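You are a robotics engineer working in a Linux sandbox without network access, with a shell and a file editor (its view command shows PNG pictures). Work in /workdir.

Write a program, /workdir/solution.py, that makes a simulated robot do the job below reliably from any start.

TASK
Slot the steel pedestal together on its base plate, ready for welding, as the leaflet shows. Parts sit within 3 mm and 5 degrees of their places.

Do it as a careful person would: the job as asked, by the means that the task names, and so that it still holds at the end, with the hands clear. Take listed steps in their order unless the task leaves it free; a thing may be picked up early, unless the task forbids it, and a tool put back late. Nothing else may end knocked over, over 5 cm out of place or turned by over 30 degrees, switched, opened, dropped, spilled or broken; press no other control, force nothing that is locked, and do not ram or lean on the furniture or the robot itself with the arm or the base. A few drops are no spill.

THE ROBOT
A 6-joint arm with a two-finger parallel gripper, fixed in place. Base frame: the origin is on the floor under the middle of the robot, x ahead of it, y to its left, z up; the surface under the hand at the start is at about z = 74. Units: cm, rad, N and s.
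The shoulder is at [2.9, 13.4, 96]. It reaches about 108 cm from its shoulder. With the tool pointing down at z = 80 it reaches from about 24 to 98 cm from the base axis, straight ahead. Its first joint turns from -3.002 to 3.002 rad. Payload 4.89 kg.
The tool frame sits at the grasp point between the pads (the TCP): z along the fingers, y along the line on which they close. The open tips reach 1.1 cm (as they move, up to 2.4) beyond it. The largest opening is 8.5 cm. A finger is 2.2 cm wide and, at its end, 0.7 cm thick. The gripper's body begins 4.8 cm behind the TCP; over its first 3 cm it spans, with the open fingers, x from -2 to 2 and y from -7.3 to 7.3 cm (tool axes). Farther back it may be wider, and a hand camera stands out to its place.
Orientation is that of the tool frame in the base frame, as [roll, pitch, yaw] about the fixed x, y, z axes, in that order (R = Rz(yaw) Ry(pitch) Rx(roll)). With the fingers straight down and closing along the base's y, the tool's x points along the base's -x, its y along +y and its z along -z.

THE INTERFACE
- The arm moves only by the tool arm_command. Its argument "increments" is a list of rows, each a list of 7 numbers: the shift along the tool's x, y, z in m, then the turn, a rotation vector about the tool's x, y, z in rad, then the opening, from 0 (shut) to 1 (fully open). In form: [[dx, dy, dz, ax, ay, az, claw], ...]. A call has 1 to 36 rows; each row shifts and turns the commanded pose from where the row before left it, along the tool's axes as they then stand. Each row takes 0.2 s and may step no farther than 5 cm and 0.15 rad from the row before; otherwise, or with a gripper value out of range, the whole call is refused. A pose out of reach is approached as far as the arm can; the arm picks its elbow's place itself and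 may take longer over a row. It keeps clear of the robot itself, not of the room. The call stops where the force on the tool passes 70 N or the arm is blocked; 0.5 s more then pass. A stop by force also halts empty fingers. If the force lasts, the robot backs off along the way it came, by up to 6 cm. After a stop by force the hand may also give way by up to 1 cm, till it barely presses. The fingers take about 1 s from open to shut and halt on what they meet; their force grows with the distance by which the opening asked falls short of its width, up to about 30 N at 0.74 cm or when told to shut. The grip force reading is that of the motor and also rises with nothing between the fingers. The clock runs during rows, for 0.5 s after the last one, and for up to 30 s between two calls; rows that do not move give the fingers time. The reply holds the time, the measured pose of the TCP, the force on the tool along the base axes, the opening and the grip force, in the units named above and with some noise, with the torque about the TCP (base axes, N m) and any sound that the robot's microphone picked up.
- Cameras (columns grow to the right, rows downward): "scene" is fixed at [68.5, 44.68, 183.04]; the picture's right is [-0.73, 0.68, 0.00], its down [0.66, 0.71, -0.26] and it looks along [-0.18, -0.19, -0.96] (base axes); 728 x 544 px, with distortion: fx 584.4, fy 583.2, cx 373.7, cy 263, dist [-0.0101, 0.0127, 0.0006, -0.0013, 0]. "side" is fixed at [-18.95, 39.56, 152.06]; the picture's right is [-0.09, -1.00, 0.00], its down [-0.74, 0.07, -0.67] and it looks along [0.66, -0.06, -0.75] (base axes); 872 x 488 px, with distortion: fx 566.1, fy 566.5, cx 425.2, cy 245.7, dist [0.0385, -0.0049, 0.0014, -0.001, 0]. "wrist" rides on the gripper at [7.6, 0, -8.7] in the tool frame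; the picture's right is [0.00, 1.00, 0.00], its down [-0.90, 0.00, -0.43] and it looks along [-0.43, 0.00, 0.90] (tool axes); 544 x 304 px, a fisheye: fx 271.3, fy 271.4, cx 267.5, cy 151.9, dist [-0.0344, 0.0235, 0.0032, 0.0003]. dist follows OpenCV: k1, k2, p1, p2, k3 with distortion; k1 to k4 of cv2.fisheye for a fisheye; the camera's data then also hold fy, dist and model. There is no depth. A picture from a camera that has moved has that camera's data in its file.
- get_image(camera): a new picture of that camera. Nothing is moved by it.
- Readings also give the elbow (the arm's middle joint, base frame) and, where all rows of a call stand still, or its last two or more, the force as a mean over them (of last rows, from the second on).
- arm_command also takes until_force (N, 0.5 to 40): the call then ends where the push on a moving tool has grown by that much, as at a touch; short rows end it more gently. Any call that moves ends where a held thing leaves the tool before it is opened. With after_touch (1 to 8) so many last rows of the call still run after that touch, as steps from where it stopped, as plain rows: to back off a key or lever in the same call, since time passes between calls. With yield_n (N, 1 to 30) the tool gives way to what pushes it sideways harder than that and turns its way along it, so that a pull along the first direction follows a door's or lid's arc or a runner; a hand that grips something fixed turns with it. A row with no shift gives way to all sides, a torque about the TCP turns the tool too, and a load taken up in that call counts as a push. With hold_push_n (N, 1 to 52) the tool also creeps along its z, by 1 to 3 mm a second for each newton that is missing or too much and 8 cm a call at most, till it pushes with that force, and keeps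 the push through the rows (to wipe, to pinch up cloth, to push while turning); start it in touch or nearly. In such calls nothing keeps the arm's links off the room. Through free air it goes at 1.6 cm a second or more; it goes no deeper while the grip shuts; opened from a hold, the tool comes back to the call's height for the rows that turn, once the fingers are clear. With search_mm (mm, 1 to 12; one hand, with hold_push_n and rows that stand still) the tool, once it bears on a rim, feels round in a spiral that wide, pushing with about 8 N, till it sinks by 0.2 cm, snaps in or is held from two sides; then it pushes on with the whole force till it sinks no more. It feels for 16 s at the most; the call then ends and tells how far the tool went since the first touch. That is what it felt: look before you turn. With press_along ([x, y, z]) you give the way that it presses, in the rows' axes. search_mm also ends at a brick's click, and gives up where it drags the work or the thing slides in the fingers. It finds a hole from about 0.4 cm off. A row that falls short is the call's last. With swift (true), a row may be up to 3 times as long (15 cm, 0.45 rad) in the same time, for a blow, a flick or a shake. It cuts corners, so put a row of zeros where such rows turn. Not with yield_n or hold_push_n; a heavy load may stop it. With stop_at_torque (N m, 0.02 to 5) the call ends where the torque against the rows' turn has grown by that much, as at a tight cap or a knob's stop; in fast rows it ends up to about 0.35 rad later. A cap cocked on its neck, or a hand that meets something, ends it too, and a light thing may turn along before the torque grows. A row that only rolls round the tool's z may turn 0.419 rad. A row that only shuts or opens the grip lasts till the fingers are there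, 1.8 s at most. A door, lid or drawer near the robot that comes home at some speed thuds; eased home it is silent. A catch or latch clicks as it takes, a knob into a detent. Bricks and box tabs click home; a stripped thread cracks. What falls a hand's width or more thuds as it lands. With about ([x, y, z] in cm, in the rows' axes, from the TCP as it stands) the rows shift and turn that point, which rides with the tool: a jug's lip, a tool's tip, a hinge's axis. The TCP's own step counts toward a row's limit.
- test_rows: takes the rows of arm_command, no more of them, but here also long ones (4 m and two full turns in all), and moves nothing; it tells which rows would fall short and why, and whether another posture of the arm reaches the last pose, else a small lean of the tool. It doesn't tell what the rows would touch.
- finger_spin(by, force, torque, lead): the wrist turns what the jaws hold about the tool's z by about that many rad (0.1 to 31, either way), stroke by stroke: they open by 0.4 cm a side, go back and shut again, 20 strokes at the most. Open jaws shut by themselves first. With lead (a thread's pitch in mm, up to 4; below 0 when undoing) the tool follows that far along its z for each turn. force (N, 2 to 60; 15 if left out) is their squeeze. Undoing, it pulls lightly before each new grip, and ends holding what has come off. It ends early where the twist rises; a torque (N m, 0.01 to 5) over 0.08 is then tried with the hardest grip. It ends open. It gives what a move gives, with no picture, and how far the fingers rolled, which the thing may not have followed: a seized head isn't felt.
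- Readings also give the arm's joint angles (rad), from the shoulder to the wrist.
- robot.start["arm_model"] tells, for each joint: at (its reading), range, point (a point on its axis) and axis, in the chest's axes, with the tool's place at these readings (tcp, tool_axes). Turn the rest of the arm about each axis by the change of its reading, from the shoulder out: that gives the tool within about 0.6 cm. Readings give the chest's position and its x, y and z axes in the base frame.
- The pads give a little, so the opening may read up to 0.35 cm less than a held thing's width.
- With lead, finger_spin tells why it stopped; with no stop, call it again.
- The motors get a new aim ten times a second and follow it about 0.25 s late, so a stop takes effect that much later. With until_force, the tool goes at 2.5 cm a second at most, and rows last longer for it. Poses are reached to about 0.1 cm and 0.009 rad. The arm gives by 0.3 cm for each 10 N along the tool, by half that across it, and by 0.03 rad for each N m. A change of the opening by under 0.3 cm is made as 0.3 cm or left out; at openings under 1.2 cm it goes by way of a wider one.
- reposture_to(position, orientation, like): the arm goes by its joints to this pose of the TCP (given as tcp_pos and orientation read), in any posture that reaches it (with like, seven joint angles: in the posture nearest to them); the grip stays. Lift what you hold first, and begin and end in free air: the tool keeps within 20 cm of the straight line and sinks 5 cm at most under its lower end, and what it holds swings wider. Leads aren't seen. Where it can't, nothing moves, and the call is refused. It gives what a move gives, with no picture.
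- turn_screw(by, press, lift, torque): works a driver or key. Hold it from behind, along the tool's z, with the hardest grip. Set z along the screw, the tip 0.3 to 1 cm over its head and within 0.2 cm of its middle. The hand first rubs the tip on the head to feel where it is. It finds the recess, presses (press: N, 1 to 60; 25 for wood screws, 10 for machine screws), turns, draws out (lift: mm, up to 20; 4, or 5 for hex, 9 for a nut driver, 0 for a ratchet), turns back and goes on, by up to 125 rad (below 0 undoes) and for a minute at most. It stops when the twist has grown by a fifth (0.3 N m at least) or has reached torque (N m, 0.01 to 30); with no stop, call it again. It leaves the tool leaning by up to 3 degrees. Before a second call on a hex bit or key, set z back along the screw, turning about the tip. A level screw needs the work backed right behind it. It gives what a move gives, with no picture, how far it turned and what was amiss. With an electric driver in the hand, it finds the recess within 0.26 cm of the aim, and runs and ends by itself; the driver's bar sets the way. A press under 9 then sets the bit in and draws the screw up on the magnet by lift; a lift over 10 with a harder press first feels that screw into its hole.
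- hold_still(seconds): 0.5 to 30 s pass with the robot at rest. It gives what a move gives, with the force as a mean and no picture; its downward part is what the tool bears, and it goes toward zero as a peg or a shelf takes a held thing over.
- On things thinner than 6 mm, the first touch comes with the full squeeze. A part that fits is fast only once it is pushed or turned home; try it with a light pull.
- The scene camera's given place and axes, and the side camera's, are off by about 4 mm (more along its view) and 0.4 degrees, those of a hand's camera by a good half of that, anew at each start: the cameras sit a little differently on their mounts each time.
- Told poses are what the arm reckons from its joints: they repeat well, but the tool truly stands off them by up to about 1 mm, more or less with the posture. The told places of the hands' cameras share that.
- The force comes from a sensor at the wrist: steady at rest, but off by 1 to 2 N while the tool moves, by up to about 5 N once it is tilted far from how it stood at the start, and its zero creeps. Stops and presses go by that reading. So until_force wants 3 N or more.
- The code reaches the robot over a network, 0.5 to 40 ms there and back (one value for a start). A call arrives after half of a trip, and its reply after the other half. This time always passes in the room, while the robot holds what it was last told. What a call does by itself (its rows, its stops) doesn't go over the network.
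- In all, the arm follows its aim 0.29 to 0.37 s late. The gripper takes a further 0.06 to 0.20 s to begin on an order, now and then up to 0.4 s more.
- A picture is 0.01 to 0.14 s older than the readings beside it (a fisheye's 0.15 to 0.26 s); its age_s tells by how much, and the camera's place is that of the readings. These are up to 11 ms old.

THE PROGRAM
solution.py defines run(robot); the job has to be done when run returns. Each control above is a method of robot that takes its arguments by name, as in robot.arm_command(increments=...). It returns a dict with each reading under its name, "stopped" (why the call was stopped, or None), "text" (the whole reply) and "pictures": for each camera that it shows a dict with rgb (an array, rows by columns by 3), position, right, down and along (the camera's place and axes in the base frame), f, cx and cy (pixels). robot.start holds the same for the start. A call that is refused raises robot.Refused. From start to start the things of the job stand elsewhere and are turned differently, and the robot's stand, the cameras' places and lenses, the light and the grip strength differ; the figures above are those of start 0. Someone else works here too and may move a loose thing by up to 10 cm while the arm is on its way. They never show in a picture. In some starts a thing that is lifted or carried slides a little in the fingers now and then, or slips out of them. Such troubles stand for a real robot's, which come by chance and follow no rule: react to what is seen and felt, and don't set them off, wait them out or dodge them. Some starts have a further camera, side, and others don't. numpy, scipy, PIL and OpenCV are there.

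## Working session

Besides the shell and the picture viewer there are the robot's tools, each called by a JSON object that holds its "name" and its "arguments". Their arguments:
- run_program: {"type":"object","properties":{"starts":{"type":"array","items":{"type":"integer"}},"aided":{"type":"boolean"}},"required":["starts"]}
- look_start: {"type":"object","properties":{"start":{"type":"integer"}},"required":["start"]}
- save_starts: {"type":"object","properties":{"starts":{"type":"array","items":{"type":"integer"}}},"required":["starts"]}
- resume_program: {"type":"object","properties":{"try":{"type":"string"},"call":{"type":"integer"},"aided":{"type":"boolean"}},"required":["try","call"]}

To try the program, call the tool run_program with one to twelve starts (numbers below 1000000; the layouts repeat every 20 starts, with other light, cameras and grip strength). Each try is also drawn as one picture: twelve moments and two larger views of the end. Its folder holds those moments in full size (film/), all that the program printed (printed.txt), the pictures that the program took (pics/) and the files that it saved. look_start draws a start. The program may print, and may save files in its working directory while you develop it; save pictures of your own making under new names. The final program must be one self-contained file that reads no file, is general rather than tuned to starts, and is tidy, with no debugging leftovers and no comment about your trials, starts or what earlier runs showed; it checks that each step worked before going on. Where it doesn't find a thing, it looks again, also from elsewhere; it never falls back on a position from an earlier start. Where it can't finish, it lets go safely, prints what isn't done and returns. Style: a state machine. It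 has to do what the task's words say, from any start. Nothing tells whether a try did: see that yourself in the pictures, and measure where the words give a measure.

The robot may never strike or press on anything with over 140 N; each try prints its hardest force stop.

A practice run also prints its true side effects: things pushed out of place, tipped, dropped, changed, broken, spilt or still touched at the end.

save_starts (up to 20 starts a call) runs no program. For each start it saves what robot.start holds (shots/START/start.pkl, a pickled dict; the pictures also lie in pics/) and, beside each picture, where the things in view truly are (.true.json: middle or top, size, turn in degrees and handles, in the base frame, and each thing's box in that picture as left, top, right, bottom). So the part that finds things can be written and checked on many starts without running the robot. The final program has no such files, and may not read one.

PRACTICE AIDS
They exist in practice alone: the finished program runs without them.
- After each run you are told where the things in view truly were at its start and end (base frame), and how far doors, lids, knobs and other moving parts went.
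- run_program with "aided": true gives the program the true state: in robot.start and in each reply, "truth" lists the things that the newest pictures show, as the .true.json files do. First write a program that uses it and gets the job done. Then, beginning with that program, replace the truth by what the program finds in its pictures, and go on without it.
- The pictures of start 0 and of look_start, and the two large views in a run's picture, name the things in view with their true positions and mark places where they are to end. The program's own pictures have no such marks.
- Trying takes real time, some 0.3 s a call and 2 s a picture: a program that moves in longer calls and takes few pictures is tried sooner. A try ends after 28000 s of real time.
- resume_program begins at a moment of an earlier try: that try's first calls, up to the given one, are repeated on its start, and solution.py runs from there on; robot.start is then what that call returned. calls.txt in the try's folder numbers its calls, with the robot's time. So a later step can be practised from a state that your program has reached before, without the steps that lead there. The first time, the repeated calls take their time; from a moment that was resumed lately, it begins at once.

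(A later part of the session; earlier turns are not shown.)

{"name": "run_program", "arguments": {"starts": [7,14], "aided": true}}

```text
start 7: the program ran to its end; ended at 777 s after 463 calls; force stops 0; side effects: none; picture: runs/012_start7/film.png
truly, at the start (base frame, cm): long web middle [34.6, 57.3, 77.7], turned -45.0 degrees; long web middle [31.1, 53.7, 77.7], turned -45.0 degrees; cross rib middle [71.8, 20.2, 76.9], turned -45.0 degrees; cross rib middle [68.2, 16.6, 76.9], turned -45.0 degrees; cross rib middle [64.7, 13.1, 76.9], turned -45.0 degrees; end plate middle [22.6, 52.3, 77.4], turned -45.0 degrees; end plate middle [29.7, 45.3, 77.4], turned -45.0 degrees; slotted top plate middle [62.6, 3.9, 76.6], turned -45.0 degrees; wide bush middle [84.6, 5.2, 75.2], turned 136.0 degrees; wide bush middle [37.3, 24.4, 75.2], turned -55.0 degrees; lifting lug middle [18.7, 47.0, 76.8], turned -45.0 degrees; lifting lug middle [24.4, 41.4, 76.8], turned -45.0 degrees; corner boss middle [84.7, 22.1, 75.2], turned -147.0 degrees; corner boss middle [88.7, 0.0, 75.2], turned 146.0 degrees; corner boss middle [46.4, 11.8, 75.2], turned -7.0 degrees; corner boss middle [46.0, 20.3, 75.2], turned -55.0 degrees
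truly, at the end (base frame, cm): long web middle [50.9, 34.0, 77.3], turned 135.0 degrees; long web middle [48.1, 31.2, 77.3], turned 135.0 degrees; cross rib middle [45.6, 36.5, 77.5], turned 45.0 degrees; cross rib middle [49.5, 32.6, 77.5], turned 45.0 degrees; cross rib middle [53.4, 28.7, 77.5], turned 45.0 degrees; end plate middle [54.9, 27.0, 77.0], turned -135.0 degrees; end plate middle [44.0, 38.0, 77.0], turned -135.0 degrees; slotted top plate middle [49.5, 32.6, 80.2], turned -45.0 degrees; wide bush middle [51.5, 30.6, 80.8], turned -180.0 degrees; wide bush middle [47.6, 34.5, 80.8], turned -47.0 degrees; lifting lug middle [54.4, 27.6, 81.9], turned -135.0 degrees; lifting lug middle [44.5, 37.5, 81.9], turned -135.0 degrees; corner boss middle [38.6, 36.2, 75.3], turned -142.0 degrees; corner boss middle [60.5, 29.0, 75.3], turned 173.0 degrees; corner boss middle [45.9, 43.5, 75.3], turned 70.0 degrees; corner boss middle [53.1, 21.6, 75.3], turned 9.0 degrees
END real 527 s; calls 463 pics 105 left []

start 14: the program ran to its end; ended at 734 s after 431 calls; force stops 0; side effects: none; picture: runs/012_start14/film.png
truly, at the start (base frame, cm): long web middle [31.1, 75.0, 77.7], turned -45.0 degrees; long web middle [27.6, 71.4, 77.7], turned -45.0 degrees; cross rib middle [68.2, 37.8, 76.9], turned -45.0 degrees; cross rib middle [64.7, 34.3, 76.9], turned -45.0 degrees; cross rib middle [61.2, 30.8, 76.9], turned -45.0 degrees; end plate middle [19.1, 70.0, 77.4], turned -45.0 degrees; end plate middle [26.2, 62.9, 77.4], turned -45.0 degrees; slotted top plate middle [59.0, 21.6, 76.6], turned -45.0 degrees; wide bush middle [69.2, 8.6, 75.2], turned -105.0 degrees; wide bush middle [58.1, 39.9, 75.2], turned -17.0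 degrees; lifting lug middle [15.2, 64.7, 76.8], turned -45.0 degrees; lifting lug middle [20.8, 59.0, 76.8], turned -45.0 degrees; corner boss middle [71.5, 14.3, 75.2], turned 1.0 degrees; corner boss middle [63.7, 52.6, 75.2], turned 108.0 degrees; corner boss middle [84.3, 40.7, 75.2], turned -59.0 degrees; corner boss middle [88.7, 22.7, 75.2], turned 88.0 degrees
truly, at the end (base frame, cm): long web middle [44.6, 48.8, 77.3], turned 135.0 degrees; long web middle [47.4, 51.6, 77.3], turned 135.0 degrees; cross rib middle [42.1, 54.1, 77.5], turned 45.0 degrees; cross rib middle [46.0, 50.2, 77.5], turned 45.0 degrees; cross rib middle [49.9, 46.4, 77.5], turned 45.0 degrees; end plate middle [51.4, 44.8, 77.0], turned -135.0 degrees; end plate middle [40.4, 55.7, 77.0], turned -135.0 degrees; slotted top plate middle [46.0, 50.2, 80.2], turned -45.0 degrees; wide bush middle [47.9, 48.2, 80.8], turned -64.0 degrees; wide bush middle [44.0, 52.1, 80.8], turned 72.0 degrees; lifting lug middle [50.9, 45.3, 81.9], turned -135.0 degrees; lifting lug middle [41.0, 55.1, 81.9], turned -135.0 degrees; corner boss middle [71.5, 14.3, 75.2], turned 1.0 degrees; corner boss middle [63.7, 52.6, 75.2], turned 108.0 degrees; corner boss middle [84.3, 40.7, 75.2], turned -59.0 degrees; corner boss middle [57.0, 46.6, 75.3], turned 102.0 degrees
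 its aim
trouble: the arm fell short of its aim
trouble: the arm fell short of its aim
trouble: the arm fell short of its aim
trouble: the arm fell short of its aim
trouble: the arm fell short of its aim
trouble: the arm fell short of its aim
trouble: the arm fell short of its aim
trouble: the arm fell short of its aim
trouble: the arm fell short of its aim
trouble: the arm fell short of its aim
trouble: the arm fell short of its aim
trouble: the arm fell short of its aim
trouble: the arm fell short of its aim
trouble: the arm fell short of its aim
trouble: the arm fell short of its aim
trouble: the arm fell short of its aim
trouble: the arm fell short of its aim
trouble: the arm fell short of its aim
trouble: the arm fell short of its aim
trouble: the arm fell short of its aim
trouble: the arm fell short of its aim
trouble: the arm fell short of its aim
trouble: the arm fell short of its aim
trouble: the arm fell short of its aim
trouble: the arm fell short of its aim
not done: a corner boss is not in its place
not done: a corner boss is not in its place
not done: a corner boss is not in its place
END real 466 s; calls 431 pics 87 left ['corner boss', 'corner boss', 'corner boss']
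```

```bash
cd /workdir && ls runs/012_start7 && cut -c1-230 runs/012_start7/full.txt | head -190
```

```text
calls.txt
film
film.png
full.txt
log.pkl
pics
printed.txt
solution.py
== survey  call 0 t=0.0 w=8.51
     find_fixture ([49.5, 32.0, 0.0], [-45.0, 0.0, 0.0], 0.89)
   [3] pic wrist tcp [-0.04, -8.03, 36.0] 
   [4] pic scene tcp [-0.04, -8.03, 36.0] 
   [5] pic side tcp [-0.04, -8.03, 36.0] 
     find_leaflet ([1.4, 14.2, 0.0], [-5.0, 0.0, 0.0], 0.7)
== calibrate  call 5 t=10.1 w=8.51
   [7] pic wrist tcp [-0.03, -4.45, 17.48] 
     fit_edges ([-0.096, 0.07, 0.731, 0.006, -0.0, 0.0, -0.0, 0.0, 0.0, -0.0], 0.95)
     fit_edges ([-0.146, 0.062, 0.834, 0.006, -0.0, 0.0, -0.0, 0.0, 0.0, -0.0], 0.95)
   [9] pic wrist tcp [-3.25, 0.08, 14.76] 
   [11] pic wrist tcp [-0.71, 0.04, 9.36] 
   [13] pic wrist tcp [-13.19, -1.37, 11.2] 
   [15] pic wrist tcp [12.88, -1.41, 11.16] 
   [17] pic wrist tcp [2.92, -0.5, 14.76] 
   [19] pic wrist tcp [0.39, -0.08, 9.41] 
   [21] pic wrist tcp [-0.18, -0.11, 8.45] 
     find_bias [-0.058, -0.078, 0.0]
   [24] t=42.2 4 at [-0.16, -0.05, 3.37] F [-0.1, 0.3, 0.3] M [-0.05, -0.04, -0.01] w 0.0 | r 17: F
     fit_edges ([-0.395, 0.229, 1.002, 0.001, 0.188, 0.266, -0.115, 0.004, 0.001, 0.002], 0.95)
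== scan  call 25 t=43.0 w=0.0 lead 0.62 [24.0, 5.0, 0.7]
   [27] pic wrist tcp [23.99, 0.09, 18.07] 
     sightings ('wide bush', [(0.72, [32.0, 17.0], 0.0), (0.63, [32.0, 17.0], 3.1), (0.46, [32.0, 18.0], 1.6), (0.41, [12.0, 4.0], 0.0), (0.39, [12.0, -5.0], 0.0)])
     sightings ('corner boss', [(0.47, [32.0, 17.0], 3.1)])
== examine  call 27 t=47.1 w=8.48 lead 0.72 [32.1, 16.7, 0.7]
   [29] pic wrist tcp [28.87, 14.16, 17.16] 
   [31] pic wrist tcp [32.12, 14.34, 13.57] 
   [33] pic wrist tcp [33.91, 15.29, 13.56] 
     find ('wide bush', [32.1, 16.7, 0.7], None, None)
== scan  call 33 t=55.0 w=8.48 lead 0.62 [24.0, -13.0, 0.7]
   [35] pic wrist tcp [23.97, -17.95, 18.07] 
     sightings ('wide bush', [(0.62, [30.0, -25.0], 1.6), (0.41, [28.0, -26.0], 1.6), (0.4, [33.0, -6.0], 1.6), (0.37, [30.0, -25.0], 3.1), (0.34, [19.0, -15.0], 1.6)])
     sightings ('corner boss', [(0.89, [13.0, -17.0], 0.0), (0.59, [12.0, -16.0], 1.6), (0.42, [13.0, -17.0], 3.1)])
== examine  call 35 t=59.9 w=8.48 lead 0.89 [12.9, -17.2, 0.7]
   [37] pic wrist tcp [11.09, -18.65, 13.5] 
   [39] pic wrist tcp [12.87, -19.54, 13.5] 
   [41] pic wrist tcp [14.68, -18.69, 13.53] 
     find ('corner boss', [12.9, -17.2, 0.7], 'corner boss [12.52, -16.87, 1.25] ypr [2.2, 0.0, -0.0]', 'TRUE-exp [-0.04, 0.16, -0.05] at [12.47, -16.71, 1.2] yaw -7.0 tilt 0')
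== scan  call 41 t=67.7 w=8.48 lead 0.62 [46.0, 5.0, 0.7]
   [43] pic wrist tcp [45.99, 0.08, 18.09] 
     sightings ('wide bush', [(0.89, [44.0, 5.0], 0.0), (0.7, [51.0, 4.0], 0.0), (0.62, [51.0, 4.0], 3.1), (0.53, [44.0, 5.0], 3.1), (0.52, [44.0, 5.0], 1.6)])
     sightings ('corner boss', [(0.46, [51.0, 5.0], 3.1)])
== examine  call 43 t=72.7 w=8.48 lead 0.89 [44.2, 5.0, 0.7]
   [45] pic wrist tcp [42.39, 3.56, 13.52] 
   [47] pic wrist tcp [44.19, 2.68, 13.55] 
   [49] pic wrist tcp [45.95, 3.62, 13.59] 
     find ('wide bush', [44.2, 5.0, 0.7], 'wide bush [44.11, 5.45, 1.25] ypr [-3.9, -0.0, -0.0]', 'TRUE-exp [0.06, 0.15, -0.05] at [44.17, 5.61, 1.2] yaw 136.0 tilt 0')
== examine  call 49 t=80.2 w=8.48 lead 0.70 [50.6, 4.4, 0.7]
   [51] pic wrist tcp [48.81, 2.92, 13.56] 
   [53] pic wrist tcp [50.62, 2.07, 13.55] 
   [55] pic wrist tcp [52.39, 2.95, 13.53] 
     find ('wide bush', [50.6, 4.4, 0.7], None, None)
== scan  call 55 t=90.6 w=8.48 lead 0.62 [46.0, -13.0, 0.7]
   [57] pic wrist tcp [45.98, -17.91, 18.08] 
     sightings ('wide bush', [(0.59, [51.0, -25.0], 1.6), (0.56, [50.0, -25.0], 1.6), (0.45, [53.0, -26.0], 1.6), (0.43, [51.0, -25.0], 3.1), (0.42, [51.0, -25.0], 0.0)])
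     sightings ('corner boss', [])
== scan  call 57 t=94.8 w=8.48 lead 0.62 [24.0, 21.0, 0.7]
   [59] pic wrist tcp [23.92, 16.12, 18.16] 
     sightings ('wide bush', [(0.71, [32.0, 17.0], 0.0), (0.66, [32.0, 17.0], 3.1), (0.5, [32.0, 18.0], 1.6), (0.35, [35.0, 9.0], 1.6), (0.33, [33.0, 9.0], 1.6)])
     sightings ('corner boss', [])
== examine  call 59 t=98.9 w=8.48 lead 0.71 [32.0, 17.2, 0.7]
   [61] pic wrist tcp [29.62, 13.92, 17.18] 
   [63] pic wrist tcp [31.97, 14.91, 13.58] 
   [65] pic wrist tcp [33.76, 15.82, 13.63] 
     find ('wide bush', [32.0, 17.2, 0.7], None, None)
== scan  call 65 t=105.8 w=8.48 lead 0.62 [2.0, 5.0, 0.7]
   [67] pic wrist tcp [1.99, -0.01, 18.11] 
     sightings ('wide bush', [(0.39, [10.0, -6.0], 0.0), (0.39, [-9.0, -5.0], 0.0), (0.38, [10.0, 4.0], 0.0), (0.37, [8.0, -6.0], 1.6), (0.37, [-9.0, 4.0], 0.0)])
     sightings ('corner boss', [])
== scan  call 67 t=110.9 w=8.48 lead 0.62 [46.0, 21.0, 0.7]
   [69] pic wrist tcp [45.94, 12.04, 16.34] 
     sightings ('wide bush', [(0.33, [58.0, 24.0], 1.6), (0.31, [33.0, 17.0], 1.6), (0.29, [58.0, 24.0], 0.0), (0.28, [57.0, 16.0], 1.6), (0.28, [57.0, 25.0], 0.0)])
     sightings ('corner boss', [(0.59, [33.0, 17.0], 0.0), (0.28, [33.0, 17.0], 1.6), (0.24, [34.0, 16.0], 0.0)])
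== scan  call 69 t=115.4 w=8.48 lead 0.62 [2.0, -13.0, 0.7]
   [71] pic wrist tcp [2.01, -17.89, 18.09] 
     sightings ('wide bush', [(0.88, [-3.0, -15.0], 0.0), (0.59, [10.0, -25.0], 1.6), (0.53, [-3.0, -14.0], 3.1), (0.52, [-3.0, -14.0], 1.6), (0.5, [8.0, -25.0], 1.6)])
     sightings ('corner boss', [(0.89, [6.0, -12.0], 0.0), (0.61, [6.0, -11.0], 1.6), (0.44, [6.0, -11.0], 3.1)])
== examine  call 71 t=120.6 w=8.48 lead 0.89 [6.0, -11.5, 0.7]
   [73] pic wrist tcp [4.24, -12.91, 13.58] 
   [75] pic wrist tcp [6.01, -13.8, 13.56] 
   [77] pic wrist tcp [7.79, -12.95, 13.59] 
     find ('corner boss', [6.0, -11.5, 0.7], 'corner boss [6.21, -11.14, 1.25] ypr [-2.9, -0.0, -0.0]', 'TRUE-exp [-0.03, 0.16, -0.05] at [6.19, -10.98, 1.2] yaw -55.0 tilt 0')
== examine  call 77 t=128.2 w=8.48 lead 0.88 [-2.6, -14.8, 0.7]
   [79] pic wrist tcp [-4.44, -16.23, 13.57] 
   [81] pic wrist tcp [-2.68, -17.1, 13.55] 
   [83] pic wrist tcp [-0.89, -16.23, 13.57] 
     find ('wide bush', [-2.6, -14.8, 0.7], 'wide bush [-2.83, -14.45, 1.25] ypr [1.8, 0.0, -0.0]', 'TRUE-exp [-0.03, 0.22, -0.05] at [-2.87, -14.23, 1.2] yaw -55.0 tilt 0')
== scan  call 83 t=138.0 w=8.48 lead 0.62 [0.0, 0.0, 6.2]
   [85] pic wrist tcp [-0.12, -4.94, 23.6] 
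     sightings ('corner boss', [(0.8, [5.0, -11.0], 0.0), (0.61, [5.0, -11.0], 3.1)])
== examine  call 85 t=143.4 w=8.48 lead 0.80 [4.8, -11.4, 6.2]
   [87] pic wrist tcp [2.99, -12.84, 19.13] 
   [89] pic wrist tcp [4.8, -13.75, 19.11] 
   [91] pic wrist tcp [6.57, -12.83, 19.1] 
     find ('corner boss', [4.8, -11.4, 6.2], None, None)
== scan  call 91 t=151.1 w=8.48 lead 0.62 [2.0, 21.0, 0.7]
   [93] pic wrist tcp [1.98, 16.11, 18.15] 
     sightings ('corner boss', [])
== scan  call 93 t=155.3 w=8.48 lead 0.61 [-20.0, 5.0, 0.7]
   [95] pic wrist tcp [-19.98, 0.11, 18.21] 
     sightings ('corner boss', [])
== scan  call 95 t=158.4 w=8.48 lead 0.61 [-20.0, -13.0, 0.7]
   [97] pic wrist tcp [-19.98, -17.83, 18.14] 
     sightings ('corner boss', [])
== scan  call 97 t=161.0 w=8.48 lead 0.61 [-20.0, 21.0, 0.7]
   [99] pic wrist tcp [-20.01, 16.04, 18.14] 
     sightings ('corner boss', [])
== scan  call 99 t=164.6 w=8.48 lead 0.61 [-42.0, 5.0, 0.7]
   [101] pic wrist tcp [-42.01, 0.04, 18.19] 
     sightings ('corner boss', [])
== scan  call 101 t=167.7 w=8.48 lead 0.61 [-42.0, -13.0, 0.7]
   [103] pic wrist tcp [-41.97, -17.92, 18.12] 
     sightings ('corner boss', [])
== scan  call 103 t=170.3 w=8.48 lead 0.61 [-42.0, 21.0, 0.7]
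   [105] pic wrist tcp [-42.02, 16.04, 18.16] 
     sightings ('corner boss', [])
== examine  call 105 t=173.9 w=8.48 lead 0.59 [33.1, 17.0, 0.7]
   [107] pic wrist tcp [29.96, 14.42, 17.07] 
   [109] pic wrist tcp [33.08, 14.65, 13.52] 
   [111] pic wrist tcp [34.92, 15.54, 13.46] 
     find ('corner boss', [33.1, 17.0, 0.7], 'corner boss [32.32, 17.49, 1.25] ypr [-5.1, 0.0, -0.0]', 'TRUE-exp [-0.02, 0.15, -0.05] at [32.3, 17.64, 1.2] yaw -147.0 tilt 0')
== examine  call 111 t=185.0 w=8.48 lead 0.46 [50.6, 4.6, 0.7]
   [113] pic wrist tcp [48.87, 3.13, 13.47] 
   [115] pic wrist tcp [50.68, 2.29, 13.52] 
   [117] pic wrist tcp [52.39, 3.12, 13.51] 
     find ('corner boss', [50.6, 4.6, 0.7], 'corner boss [50.79, 4.7, 1.25] ypr [2.8, -0.0, -0.0]', 'TRUE-exp [-0.04, 0.12, -0.05] at [50.74, 4.83, 1.2] yaw 146.0 tilt 0')
     plan ('long web [-28.0, 2.0, 3.7] ypr [0.0, 0.0, 0.0]', ('', 'pick', '[-28.0, 2.0, 5.6] lean 0 twist -83', 'w', 0.4, 'tips', [0.0, 0.0, -3.2], 'to', 'long web [0.0, -2.0, 3.3] ypr [180.0, 0.0, 0.0]', '[-0.0, -2.0, 5.2] lean 0
== approach long web call 118 t=195.1 w=8.48
   [120] pic wrist tcp [-28.03, 1.84, 10.09] TRUE-exp [0.04, 0.12, -0.0] at [-27.96, 2.12, 3.7] yaw -45.0 tilt 0
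     fit_edges ([0.063, -0.042, -0.0, -0.002, -0.0, -0.0], 0.79)
== grasp long web call 120 t=203.1 w=1.92
   [125] t=209.6 5 at [-28.06, 2.03, 5.5] F [-0.4, 0.0, 0.9] M [0.0, -0.07, -0.01] w 1.92 | None
== carry long web call 127 t=212.7 w=0.38
   [129] pic wrist tcp [-0.06, -1.94, 9.13] TRUE-exp [-0.06, 0.15, -0.02] at [-0.17, -1.78, 7.3] yaw 135.0 tilt 0
     fit_edges ([0.033, 0.017, 1.0, -0.001], 0.46)
== insert long web call 129 t=220.3 w=0.38
   [133] t=228.2 5 at [0.0, -2.65, 6.03] F [0.1, -0.4, -1.4] M [0.04, 0.01, 0.0] w 0.38 | r 21: F
     PROBE long web True off [-0.05, -0.05, 0.92] calls 4
   [135] t=231.0 5 at [0.08, -1.99, 5.89] F [0.2, 0.0, -2.3] M [-0.04, -0.04, -0.01] w 0.38 | r 5: F
   [138] t=235.6 5 at [0.16, -2.0, 5.14] F [0.0, 0.3, -1.9] M [0.01, -0.04, -0.02] w 0.38 | r 9: F
     PROBE long web True off [0.1, -0.0, 0.03] calls 5
== release long web call 138 t=235.6 w=0.38
   [139] t=237.0  at [0.15, -2.03, 5.1] F [-0.7, 0.1, 0.3] M [-0.01, -0.11, 0.0] w 1.28 | None
   [140] t=238.4  at [0.12, -2.06, 9.15] F [-0.3, -0.4, 0.0] M [0.06, -0.07, -0.03] w 1.28 | None
== inspect  call 140 t=238.4 w=1.28
   [142] pic wrist tcp [0.15, -1.97, 13.2] TRUE-exp [0.04, 0.14, -0.0] at [0.04, -1.86, 3.3] yaw 135.0 tilt 0
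     fit_edges ([0.049, -0.006, -0.0, -0.005, 0.0, -0.0], 0.61)
     plan ('long web [-28.0, 7.0, 3.7] ypr [0.0, 0.0, 0.0]', ('', 'pick', '[-28.0, 7.0, 5.6] lean 0 twist -84', 'w', 0.4, 'tips', [0.0, 0.0, -3.2], 'to', 'long web [0.0, 2.0, 3.3] ypr [180.0, 0.0, 0.0]', '[-0.0, 2.0, 5.2] lean 0 t
== approach long web call 143 t=239.6 w=1.28
   [145] pic wrist tcp [-28.08, 6.99, 10.08] TRUE-exp [-0.03, 0.15, -0.0] at [-28.03, 7.15, 3.7] yaw -45.0 tilt 0
     fit_edges ([0.079, 0.006, -0.0, -0.001, -0.0, 0.0], 0.83)
== grasp long web call 145 t=246.4 w=1.89
   [147] t=249.8 5 at [-27.98, 6.98, 5.63] F [0.3, 0.0, 0.9] M [0.01, 0.01, -0.03] w 1.89 | None
== carry long web call 149 t=253.1 w=0.38
   [151] pic wrist tcp [-0.04, 2.02, 9.31] TRUE-exp [-0.07, 0.09, 0.03] at [-0.1, 2.1, 7.4] yaw 135.0 tilt 1
     fit_edges ([0.016, 0.005, 1.0, -0.001], 0.49)
== insert long web call 151 t=259.8 w=0.38
   [156] t=268.8 5 at [0.01, 2.6, 6.13] F [0.0, -0.2, -2.1] M [0.01, 0.0, 0.0] w 0.38 | r 21: F
     PROBE long web True off [0.02, -0.0, 0.89] calls 5
   [160] t=273.6 5 at [0.01, 2.05, 5.99] F [1.5, -2.7, -3.3] M [-0.07, -0.13, 0.01] w 0.38 | r 5: F
   [164] t=279.3 5 at [0.07, 2.01, 5.22] F [-0.4, -0.4, -1.6] M [0.07, -0.1, 0.0] w 0.38 | r 10: F
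     PROBE long web True off [0.09, 0.01, -0.02] calls 8
== release long web call 164 t=279.3 w=0.38
   [165] t=280.7  at [0.07, 2.01, 5.22] F [-0.5, -0.7, 0.5] M [0.1, -0.09, 0.0] w 1.28 | None
   [166] t=282.3  at [0.11, 1.96, 9.15] F [-0.6, -0.3, -0.4] M [0.06, -0.09, -0.01] w 1.28 | None
== inspect  call 166 t=282.3 w=1.28
   [168] pic wrist tcp [0.11, 1.94, 13.21] TRUE-exp [-0.03, 0.18, -0.0] at [-0.03, 2.18, 3.3] yaw 135.0 tilt 0
     fit_edges ([-0.015, -0.006, -0.0, -0.002, -0.0, -0.0], 0.66)
     plan ('cross rib [24.5, -3.0, 2.9] ypr [0.0, 0.0, 0.0]', ('', 'pick', '[24.5, -3.0, 4.6] lean 0 twist 45', 'w', 0.4, 'tips', [0.0, 0.0, -3.2], 'to', 'cross rib [5.5, -0.0, 3.5] ypr [90.0, 0.0, 0.0]', '[5.5, -0.0, 5.2] lean 0 
== approach cross rib call 169 t=283.5 w=1.28
   [171] pic wrist tcp [24.53, -3.02, 9.05] TRUE-exp [0.01, 0.14, -0.0] at [24.51, -2.86, 2.9] yaw -45.0 tilt 0
     fit_edges ([-0.005, 0.031, -0.0, -0.001, 0.0, -0.0], 0.93)
== grasp cross rib call 171 t=287.3 w=1.89
   [173] t=290.8 5 at [24.53, -2.99, 4.59] F [-0.3, 0.6, 0.1] M [-0.09, -0.06, 0.01] w 1.89 | None
== carry cross rib call 175 t=293.8 w=0.38
   [177] pic wrist tcp [5.51, 0.01, 13.46] TRUE-exp [-0.09, 0.14, 0.03] at [5.42, 0.12, 11.8] yaw 45.0 tilt 0
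     fit_edges ([0.013, -0.005, 1.0, 0.0], 0.9)
== insert cross rib call 177 t=298.1 w=0.38
   [179] t=306.6 5 at [5.53, 0.62, 7.64] F [0.0, -0.3, 1.0] M [-0.01, 0.03, 0.0] w 0.38 | r 34: F
     PROBE cross rib True off [0.03, -0.01, 2.45] calls 2
   [184] t=315.0 5 at [5.57, 0.1, 5.15] F [-0.4, -0.2, 1.3] M [0.05, -0.02, 0.0] w 0.38 | r 18: F
     PROBE cross rib True off [0.07, 0.06, -0.04] calls 5
== release cross rib call 184 t=315.0 w=0.38
   [185] t=316.4  at [5.56, 0.09, 5.15] F [-0.2, -0.2, 0.4] M [0.05, -0.04, 0.01] w 1.28 | None
   [186] t=318.1  at [5.56, 0.04, 9.18] F [-0.4, 0.2, -0.5] M [-0.02, -0.05, -0.01] w 1.28 | None
== inspect  call 186 t=318.1 w=1.28
   [188] pic wrist tcp [5.54, 0.03, 13.17] TRUE-exp [-0.01, 0.19, -0.0] at [5.49, 0.19, 3.5] yaw 45.0 tilt 0
     fit_edges ([0.044, -0.025, -0.0, -0.007, -0.0, -0.0], 0.85)
     plan ('cross rib [24.5, 2.0, 2.9] ypr [0.0, 0.0, 0.0]', ('', 'pick', '[24.5, 2.0, 4.6] lean 0 twist 48', 'w', 0.4, 'tips', [0.0, 0.0, -3.2], 'to', 'cross rib [0.0, -0.0, 3.5] ypr [90.0, 0.0, 0.0]', '[-0.0, -0.0, 5.2] lean 0 t
== approach cross rib call 189 t=319.3 w=1.28
```

View /workdir/runs/012_start7/film.png

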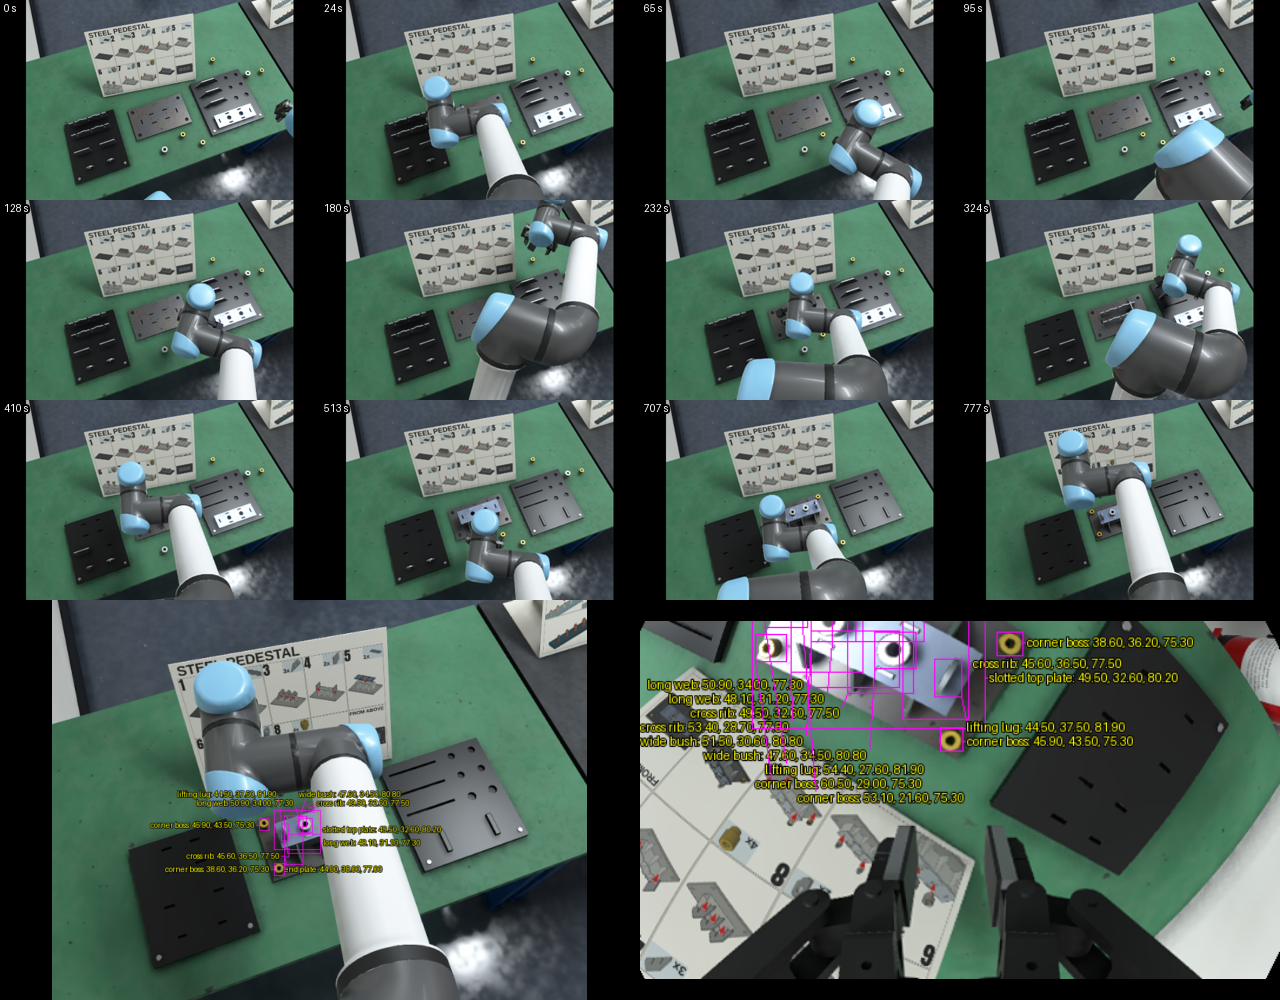

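```bash
cd /workdir && grep -E "PROBE|plan |trouble|test_rows|move_base" runs/012_start7/full.txt | cut -c1-290 | tail -62
```

```text
     plan ('long web [-28.0, 2.0, 3.7] ypr [0.0, 0.0, 0.0]', ('', 'pick', '[-28.0, 2.0, 5.6] lean 0 twist -83', 'w', 0.4, 'tips', [0.0, 0.0, -3.2], 'to', 'long web [0.0, -2.0, 3.3] ypr [180.0, 0.0, 0.0]', '[-0.0, -2.0, 5.2] lean 0 twist 67'))
     PROBE long web True off [-0.05, -0.05, 0.92] calls 4
     PROBE long web True off [0.1, -0.0, 0.03] calls 5
     plan ('long web [-28.0, 7.0, 3.7] ypr [0.0, 0.0, 0.0]', ('', 'pick', '[-28.0, 7.0, 5.6] lean 0 twist -84', 'w', 0.4, 'tips', [0.0, 0.0, -3.2], 'to', 'long web [0.0, 2.0, 3.3] ypr [180.0, 0.0, 0.0]', '[-0.0, 2.0, 5.2] lean 0 twist 68'))
     PROBE long web True off [0.02, -0.0, 0.89] calls 5
     PROBE long web True off [0.09, 0.01, -0.02] calls 8
     plan ('cross rib [24.5, -3.0, 2.9] ypr [0.0, 0.0, 0.0]', ('', 'pick', '[24.5, -3.0, 4.6] lean 0 twist 45', 'w', 0.4, 'tips', [0.0, 0.0, -3.2], 'to', 'cross rib [5.5, -0.0, 3.5] ypr [90.0, 0.0, 0.0]', '[5.5, -0.0, 5.2] lean 0 twist -28'))
     PROBE cross rib True off [0.03, -0.01, 2.45] calls 2
     PROBE cross rib True off [0.07, 0.06, -0.04] calls 5
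     plan ('cross rib [24.5, 2.0, 2.9] ypr [0.0, 0.0, 0.0]', ('', 'pick', '[24.5, 2.0, 4.6] lean 0 twist 48', 'w', 0.4, 'tips', [0.0, 0.0, -3.2], 'to', 'cross rib [0.0, -0.0, 3.5] ypr [90.0, 0.0, 0.0]', '[-0.0, -0.0, 5.2] lean 0 twist -23'))
     PROBE cross rib True off [-0.02, -0.02, 2.49] calls 5
     PROBE cross rib True off [0.01, 0.02, 0.01] calls 2
     plan ('cross rib [24.5, 7.0, 2.9] ypr [0.0, 0.0, 0.0]', ('', 'pick', '[24.5, 7.0, 4.6] lean 0 twist 51', 'w', 0.4, 'tips', [0.0, 0.0, -3.2], 'to', 'cross rib [-5.5, -0.0, 3.5] ypr [90.0, 0.0, 0.0]', '[-5.5, -0.0, 5.2] lean 0 twist -17'))
     PROBE cross rib True off [0.01, 0.06, 2.49] calls 3
     PROBE cross rib True off [-0.02, 0.01, 0.01] calls 3
     plan ('end plate [-23.0, -5.0, 3.45] ypr [0.0, 0.0, 0.0]', ('', 'pick', '[-23.0, -5.0, 5.6] lean 0 twist -88', 'w', 0.4, 'tips', [0.0, 0.0, -3.2], 'to', 'end plate [-7.77, 0.0, 3.05] ypr [-90.0, 0.0, 0.0]', '[-7.8, -0.0, 5.2] lean 0 twist -14'))
     PROBE end plate True off [0.07, 0.01, 0.9] calls 6
     PROBE end plate True off [0.02, 0.06, 0.01] calls 2
     plan ('end plate [-33.0, -5.0, 3.45] ypr [0.0, 0.0, 0.0]', ('', 'pick', '[-33.0, -5.0, 5.6] lean 0 twist -77', 'w', 0.4, 'tips', [0.0, 0.0, -3.2], 'to', 'end plate [7.77, 0.0, 3.05] ypr [-90.0, 0.0, 0.0]', '[7.8, -0.0, 5.2] lean 0 twist -30'))
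     PROBE end plate True off [-0.01, -0.03, 0.89] calls 6
     PROBE end plate True off [-0.01, 0.04, -0.02] calls 5
     plan ('top plate [29.5, -11.0, 2.65] ypr [0.0, 0.0, 0.0]', ('', 'pick', '[31.2, -11.0, 3.8] lean 0 twist 34', 'w', 5.6, 'tips', [1.7, 0.0, -1.05], 'to', 'top plate [0.0, 0.0, 6.25] ypr [0.0, 0.0, 0.0]', '[1.7, 0.0, 7.4] lean 0 twist 66'))
     PROBE top plate True off [-0.0, 0.03, 0.55] calls 5
     PROBE top plate True off [0.03, 0.01, 0.04] calls 4
     plan ('wide bush [-2.83, -14.45, 1.25] ypr [1.8, 0.0, -0.0]', ('', 'pick', '[-2.8, -14.4, 3.5] lean 0 twist 1', 'w', 2.5, 'tips', [0.0, 0.0, -1.35], 'to', 'wide bush [-2.75, 0.0, 6.85] ypr [10.0, 0.0, 0.0]', '[-2.8, -0.0, 9.1] lean 0 twist 0'))
     PROBE wide bush True off [0.0, 0.02, 0.92] calls 2
     PROBE wide bush True off [-0.02, -0.0, 0.03] calls 2
     plan ('wide bush [44.11, 5.45, 1.25] ypr [-3.9, -0.0, -0.0]', ('', 'pick', '[44.1, 5.5, 3.5] lean 0 twist 23', 'w', 2.5, 'tips', [0.0, 0.0, -1.35], 'to', 'wide bush [2.75, 0.0, 6.85] ypr [40.0, 0.0, 0.0]', '[2.8, 0.0, 9.1] lean 0 twist 5'))
     PROBE wide bush True off [0.07, -0.01, 0.89] calls 4
     PROBE wide bush True off [0.01, -0.02, 0.0] calls 4
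     plan ('lifting lug [-24.0, -11.5, 2.8] ypr [0.0, 0.0, 0.0]', ('', 'pick', '[-24.0, -11.5, 4.1] lean 0 twist -86', 'w', 0.4, 'tips', [0.0, 0.0, -2.99], 'to', 'lifting lug [-7.0, 0.0, 7.9] ypr [-90.0, 0.0, 0.0]', '[-7.0, -0.0, 9.2] lean 0 twist -15'))
     PROBE lifting lug True off [0.03, -0.02, 0.44] calls 2
     PROBE lifting lug True off [-0.03, 0.08, -0.01] calls 3
     plan ('lifting lug [-32.0, -11.5, 2.8] ypr [0.0, 0.0, 0.0]', ('', 'pick', '[-32.0, -11.5, 4.1] lean 0 twist -76', 'w', 0.4, 'tips', [0.0, 0.0, -2.99], 'to', 'lifting lug [7.0, 0.0, 7.9] ypr [-90.0, 0.0, 0.0]', '[7.0, -0.0, 9.2] lean 0 twist -29'))
     PROBE lifting lug True off [0.01, 0.02, 0.49] calls 3
     PROBE lifting lug True off [-0.01, -0.01, 0.02] calls 2
     plan ('corner boss [50.79, 4.7, 1.25] ypr [2.8, -0.0, -0.0]', ('', 'pick', '[50.8, 4.7, 3.5] lean 0 twist 3', 'w', 2.0, 'tips', [0.0, 0.0, -1.35], 'to', 'corner boss [10.3, 5.2, 1.35] ypr [30.0, 0.0, 0.0]', '[10.3, 5.2, 3.6] lean 0 twist 0'))
     PROBE corner boss True off [0.09, 0.06, 0.91] calls 3
     PROBE corner boss True off [-0.01, 0.01, 0.02] calls 3
     plan ('corner boss [32.32, 17.49, 1.25] ypr [-5.1, 0.0, -0.0]', ('', 'pick', '[32.3, 17.5, 3.5] lean 0 twist -4', 'w', 2.0, 'tips', [0.0, 0.0, -1.35], 'to', 'corner boss [-10.3, -5.2, 1.35] ypr [0.0, 0.0, 0.0]', '[-10.3, -5.2, 3.6] lean 0 twist 17'))
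     PROBE corner boss True off [-0.01, 0.03, 0.92] calls 3
     PROBE corner boss True off [0.0, 0.01, 0.04] calls 2
     plan ('corner boss [6.21, -11.14, 1.25] ypr [-2.9, -0.0, -0.0]', ('', 'pick', '[6.2, -11.1, 3.5] lean 0 twist -3', 'w', 2.0, 'tips', [0.0, 0.0, -1.35], 'to', 'corner boss [10.3, -5.2, 1.35] ypr [60.0, 0.0, 0.0]', '[10.3, -5.2, 3.6] lean 0 twist -66'))
     PROBE corner boss True off [-0.05, 0.03, 0.9] calls 5
     PROBE corner boss True off [-0.0, -0.03, -0.0] calls 4
     plan ('corner boss [12.52, -16.87, 1.25] ypr [2.2, 0.0, -0.0]', ('', 'pick', '[12.5, -16.9, 3.5] lean 0 twist 0', 'w', 2.0, 'tips', [0.0, 0.0, -1.35], 'to', 'corner boss [-10.3, 5.2, 1.35] ypr [80.0, 0.0, 0.0]', '[-10.3, 5.2, 3.6] lean 0 twist -41'))
     PROBE corner boss True off [-0.02, -0.03, 0.89] calls 2
     PROBE corner boss True off [0.02, 0.05, -0.01] calls 2
```

```bash
cd /workdir && grep -n -m1 -B22 -A12 "trouble" runs/012_start14/full.txt | cut -c1-300; grep -E "^== (scan|examine)|find " runs/012_start14/full.txt | cut -c1-200 | head -60
```

```text
356-     plan ('corner boss [49.74, 10.71, 1.25] ypr [-3.6, 0.0, -0.0]', ('', 'pick', '[49.7, 10.7, 3.5] lean 0 twist 5', 'w', 2.0, 'tips', [0.0, 0.0, -1.35], 'to', 'corner boss [10.32, 5.16, 1.35] ypr [10.0, 0.0, 0.0]', '[10.3, 5.2, 3.6] lean 0 twist 16'))
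357-== approach corner boss call 356 t=629.4 w=1.28
358-   [358] pic wrist tcp [49.68, 10.83, 7.93] TRUE-exp [0.03, 0.08, -0.08] at [49.77, 10.79, 1.17] yaw 88.0 tilt 0
359-     fit_edges ([-0.087, 0.039, 0.0, -0.0, -0.0, 0.0], 0.94)
360-== grasp corner boss call 358 t=635.2 w=3.47
361-   [363] t=642.2 5 at [49.6, 10.78, 3.52] F [-0.6, 0.5, 0.5] M [-0.08, -0.05, 0.03] w 3.47 | None
362-== carry corner boss call 365 t=645.6 w=2.0
363-   [367] pic wrist tcp [10.27, 5.22, 7.65] TRUE-exp [0.1, 0.04, -0.0] at [10.37, 5.26, 5.37] yaw 102.0 tilt 0
364-     fit_edges ([-0.006, 0.024, 1.0, 0.0], 0.86)
365-== insert corner boss call 367 t=649.7 w=2.0
366-   [370] t=657.1 5 at [10.87, 5.41, 4.55] F [-0.7, 1.3, 1.2] M [-0.17, -0.1, 0.04] w 2.0 | r 22: F
367-     PROBE corner boss True off [0.02, -0.01, 0.92] calls 3
368-   [372] t=660.9 5 at [10.31, 5.18, 3.64] F [-1.1, 1.3, 0.5] M [-0.15, -0.15, 0.03] w 2.0 | r 10: F
369-     PROBE corner boss True off [-0.0, 0.02, 0.01] calls 2
370-== release corner boss call 372 t=660.9 w=2.0
371-   [373] t=662.4  at [10.31, 5.18, 3.63] F [-1.2, 1.4, 0.5] M [-0.22, -0.13, 0.03] w 2.96 | None
372-   [374] t=663.9  at [10.31, 5.17, 7.68] F [-1.3, 0.7, -0.4] M [-0.11, -0.15, 0.01] w 2.96 | None
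373-== inspect  call 374 t=663.9 w=2.96
374-   [376] pic wrist tcp [10.31, 5.14, 11.61] TRUE-exp [0.13, 0.17, -0.08] at [10.45, 5.33, 1.27] yaw 102.0 tilt 0
375-     fit_edges ([0.032, 0.018, -0.0, 0.0, 0.0, -0.0], 0.84)
376-     plan ('corner boss [33.88, 20.27, 1.25] ypr [-1.8, 0.0, -0.0]', ('', 'pick', '[34.1, 20.2, 3.7] lean 11 twist -98', 'w', 2.0, 'tips', [-0.21, 0.08, -1.13], 'to', 'corner boss [10.31, -5.24, 1.35] ypr [-50.0, 0.0, 0.0]', '[10.4, -5.5, 3.8] lean 11 twist -39'))
377-== approach corner boss call 377 t=665.2 w=2.96
378:trouble: the arm fell short of its aim
379-== recover corner boss call 378 t=671.5 w=3.55
380-trouble: the arm fell short of its aim
381-== recover  call 380 t=674.1 w=4.45
382-trouble: the arm fell short of its aim
383-== recover  call 382 t=676.7 w=5.36
384-trouble: the arm fell short of its aim
385-== recover  call 384 t=679.3 w=6.24
386-trouble: the arm fell short of its aim
387-== recover  call 386 t=682.1 w=7.15
388-trouble: the arm fell short of its aim
389-== recover  call 388 t=684.7 w=8.03
390-trouble: the arm fell short of its aim
== scan  call 25 t=43.2 w=0.0 lead 0.62 [24.0, 5.0, 0.7]
== examine  call 27 t=47.5 w=8.51 lead 0.90 [16.2, 1.0, 0.7]
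     find ('wide bush', [16.2, 1.0, 0.7], 'wide bush [15.96, 1.24, 1.25] ypr [0.7, -0.0, -0.0]', 'TRUE-exp [-0.01, 0.13, -0.08] at [15.96, 1.36, 1.17] yaw -17.0 tilt 0')
== scan  call 33 t=55.8 w=8.51 lead 0.62 [24.0, -13.0, 0.7]
== scan  call 35 t=60.8 w=8.51 lead 0.62 [46.0, 5.0, 0.7]
== examine  call 37 t=64.4 w=8.51 lead 0.90 [43.6, -7.4, 0.7]
     find ('corner boss', [43.6, -7.4, 0.7], 'corner boss [43.46, -7.49, 1.25] ypr [2.2, 0.0, -0.0]', 'TRUE-exp [0.06, 0.19, -0.08] at [43.52, -7.3, 1.17] yaw 1.0 tilt 0')
== examine  call 43 t=72.3 w=8.51 lead 0.73 [49.6, 10.2, 0.7]
     find ('wide bush', [49.6, 10.2, 0.7], None, None)
== scan  call 49 t=82.7 w=8.51 lead 0.62 [46.0, -13.0, 0.7]
== examine  call 51 t=87.3 w=8.51 lead 0.89 [45.8, -13.4, 0.7]
     find ('wide bush', [45.8, -13.4, 0.7], 'wide bush [45.84, -13.09, 1.25] ypr [-0.0, 0.0, -0.0]', 'TRUE-exp [0.07, 0.13, -0.08] at [45.92, -12.96, 1.17] yaw -105.0 tilt 0')
== scan  call 57 t=95.2 w=8.51 lead 0.62 [24.0, 21.0, 0.7]
== examine  call 59 t=101.0 w=8.51 lead 0.89 [11.2, 14.0, 0.7]
     find ('corner boss', [11.2, 14.0, 0.7], 'corner boss [10.87, 14.16, 1.25] ypr [0.0, 0.0, -0.0]', 'TRUE-exp [0.09, 0.15, -0.08] at [10.95, 14.31, 1.17] yaw 108.0 tilt 0')
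== scan  call 65 t=109.2 w=8.51 lead 0.62 [2.0, 5.0, 0.7]
== scan  call 67 t=113.4 w=8.51 lead 0.62 [46.0, 21.0, 0.7]
== examine  call 69 t=117.9 w=8.51 lead 0.84 [34.4, 19.6, 0.7]
     find ('corner boss', [34.4, 19.6, 0.7], 'corner boss [33.88, 20.27, 1.25] ypr [-1.8, 0.0, -0.0]', 'TRUE-exp [0.06, 0.16, -0.08] at [33.94, 20.43, 1.17] yaw -59.0 tilt 0')
== scan  call 75 t=126.5 w=8.51 lead 0.62 [2.0, -13.0, 0.7]
== scan  call 77 t=132.6 w=8.51 lead 0.62 [0.0, 0.0, 6.2]
== scan  call 79 t=135.5 w=8.51 lead 0.62 [2.0, 21.0, 0.7]
== scan  call 81 t=138.4 w=8.51 lead 0.61 [-20.0, 5.0, 0.7]
== scan  call 83 t=141.6 w=8.51 lead 0.61 [-20.0, -13.0, 0.7]
== scan  call 85 t=144.3 w=8.51 lead 0.61 [-20.0, 21.0, 0.7]
== scan  call 87 t=147.8 w=8.51 lead 0.61 [-42.0, 5.0, 0.7]
== scan  call 89 t=151.1 w=8.51 lead 0.61 [-42.0, -13.0, 0.7]
== scan  call 91 t=153.8 w=8.51 lead 0.61 [-42.0, 21.0, 0.7]
== examine  call 93 t=157.2 w=8.51 lead 0.46 [49.6, 10.6, 0.7]
     find ('corner boss', [49.6, 10.6, 0.7], 'corner boss [49.74, 10.71, 1.25] ypr [-3.6, 0.0, -0.0]', 'TRUE-exp [0.03, 0.08, -0.08] at [49.77, 10.79, 1.17] yaw 88.0 tilt 0')
```

```bash
cd /workdir && sed -n '374,384p' runs/012_start14/calls.txt | cut -c1-600; grep -n "^== \|trouble" runs/012_start14/full.txt | tail -8; ls runs/012_start14/film
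```

```text
374 663.9 s arm_command
375 665.2 s arm_command
376 665.2 s get_image
377 665.9 s test_rows
378 671.5 s arm_command
379 673.2 s arm_command
380 674.1 s arm_command
381 675.8 s arm_command
382 676.7 s arm_command
383 678.4 s arm_command
384 679.3 s arm_command
425:== recover  call 424 t=726.1 w=8.51
426:trouble: the arm fell short of its aim
427:== recover  call 426 t=728.3 w=8.51
428:trouble: the arm fell short of its aim
429:== recover  call 428 t=730.7 w=8.51
430:trouble: the arm fell short of its aim
431:== recover  call 430 t=733.1 w=8.51
432:== finish  call 430 t=733.1 w=8.51
00_0s.png
01_23s.png
02_61s.png
03_83s.png
04_107s.png
05_165s.png
06_217s.png
07_314s.png
08_397s.png
09_490s.png
10_673s.png
11_734s.png
```

View /workdir/runs/012_start14/film.png

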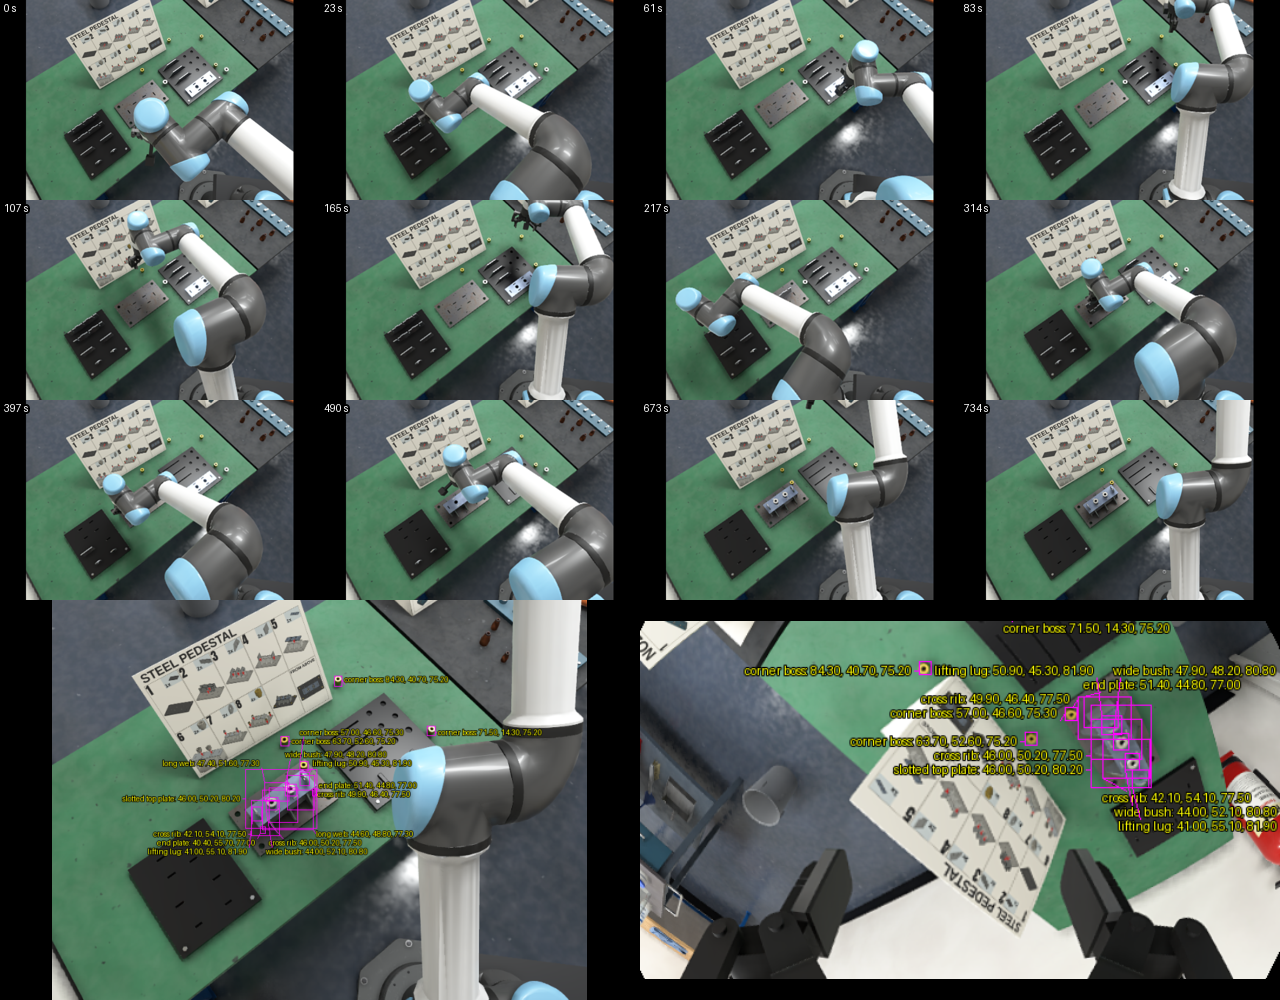

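```bash
cd /workdir && cat pl.py; head -8 runs/012_start14/full.txt | cut -c1-200
```

```text
exec(open('lg.py').read())
import time
class FakeRobot:
    start=dict(tcp_pos=[50,24,97],orientation=[3.141,0,-3.141],width=8.5,pictures={})
    Refused=ValueError
    def test_rows(self,increments): return {}
def world(name):
    L=pickle.load(open(f'runs/{name}/log.pkl','rb')); e=L[-1]
    arm=Arm(FakeRobot()); arm.frame=e['frame']; arm.aim=hand_at(0,-5,20,QUARTER); W=Planner(arm); W.leaflet=e['leaflet']; return W
def hd(W,P): return f"{P[:3,3].round(1)} h{np.degrees(np.arctan2(-P[0,1],P[1,1])):.0f} lean{np.degrees(np.arccos(np.clip(-P[2,2],-1,1))):.0f} tw{np.degrees(W.arm.twist(P)):.0f}"
def show(W,part,plan):
    if not plan: return 'NO PLAN'
    return f"{'SCOOP ' if plan.scoop else ''}tips{plan.grip.tips[:3,3].round(2)} w{plan.grip.width} pick {hd(W,part.pose@plan.grip.hand)} -> {plan.goal.middle.round(1)} {hd(W,plan.goal.pose@plan.grip.hand)}"
def seat(W,part,plan): W.loose.remove(part); W.empty.remove(plan.goal); W.seated.append(plan.goal)
if __name__=='__main__':
  for name in sys.argv[1:]:
    W=world(name)
    W.loose+=[Part(k,pose_of(x,y,z)@k.resting(0)) for k,x,y,z in ((BUSH,2,-10,0),(BUSH,50,12,0),(BOSS,39,-3.5,.5),(BOSS,25,-18,0),(BOSS,46,3,0),(BOSS,33,22,0))]
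    while W.empty:
        part=next(p for p in W.loose if p.kind is W.empty[0].kind); t=time.time(); plan=W.plan(part); t1=time.time()
        print(part.kind.name,show(W,part,plan),round(t1-t,2),end=' ')
        W.arm.aim=shifted(part.pose@plan.grip.hand,z=2); W.arm.opening=0
        R=W.route(shifted(plan.goal.pose@plan.grip.hand,z=(5.1 if part.kind in(RIB,END_PLATE) else part.kind.depth)+3.2),0,part,inv(plan.grip.hand))
        print('rows',len(R),'zmax',R[:,2,3].max().round(1),'y',R[:,1,3].min().round(),R[:,1,3].max().round(),round(time.time()-t1,2))
        seat(W,part,plan)
== survey  call 0 t=0.0 w=8.51
     find_fixture ([46.0, 50.5, 0.0], [-45.0, 0.0, 0.0], 0.91)
   [3] pic wrist tcp [-0.01, -7.96, 36.04] 
   [4] pic scene tcp [-0.01, -7.96, 36.04] 
   [5] pic side tcp [-0.01, -7.96, 36.04] 
     find_leaflet ([8.6, 18.2, 0.0], [-3.0, 0.0, 0.0], 0.72)
== calibrate  call 5 t=8.9 w=8.51
   [7] pic wrist tcp [-0.04, -4.46, 17.54] 
```

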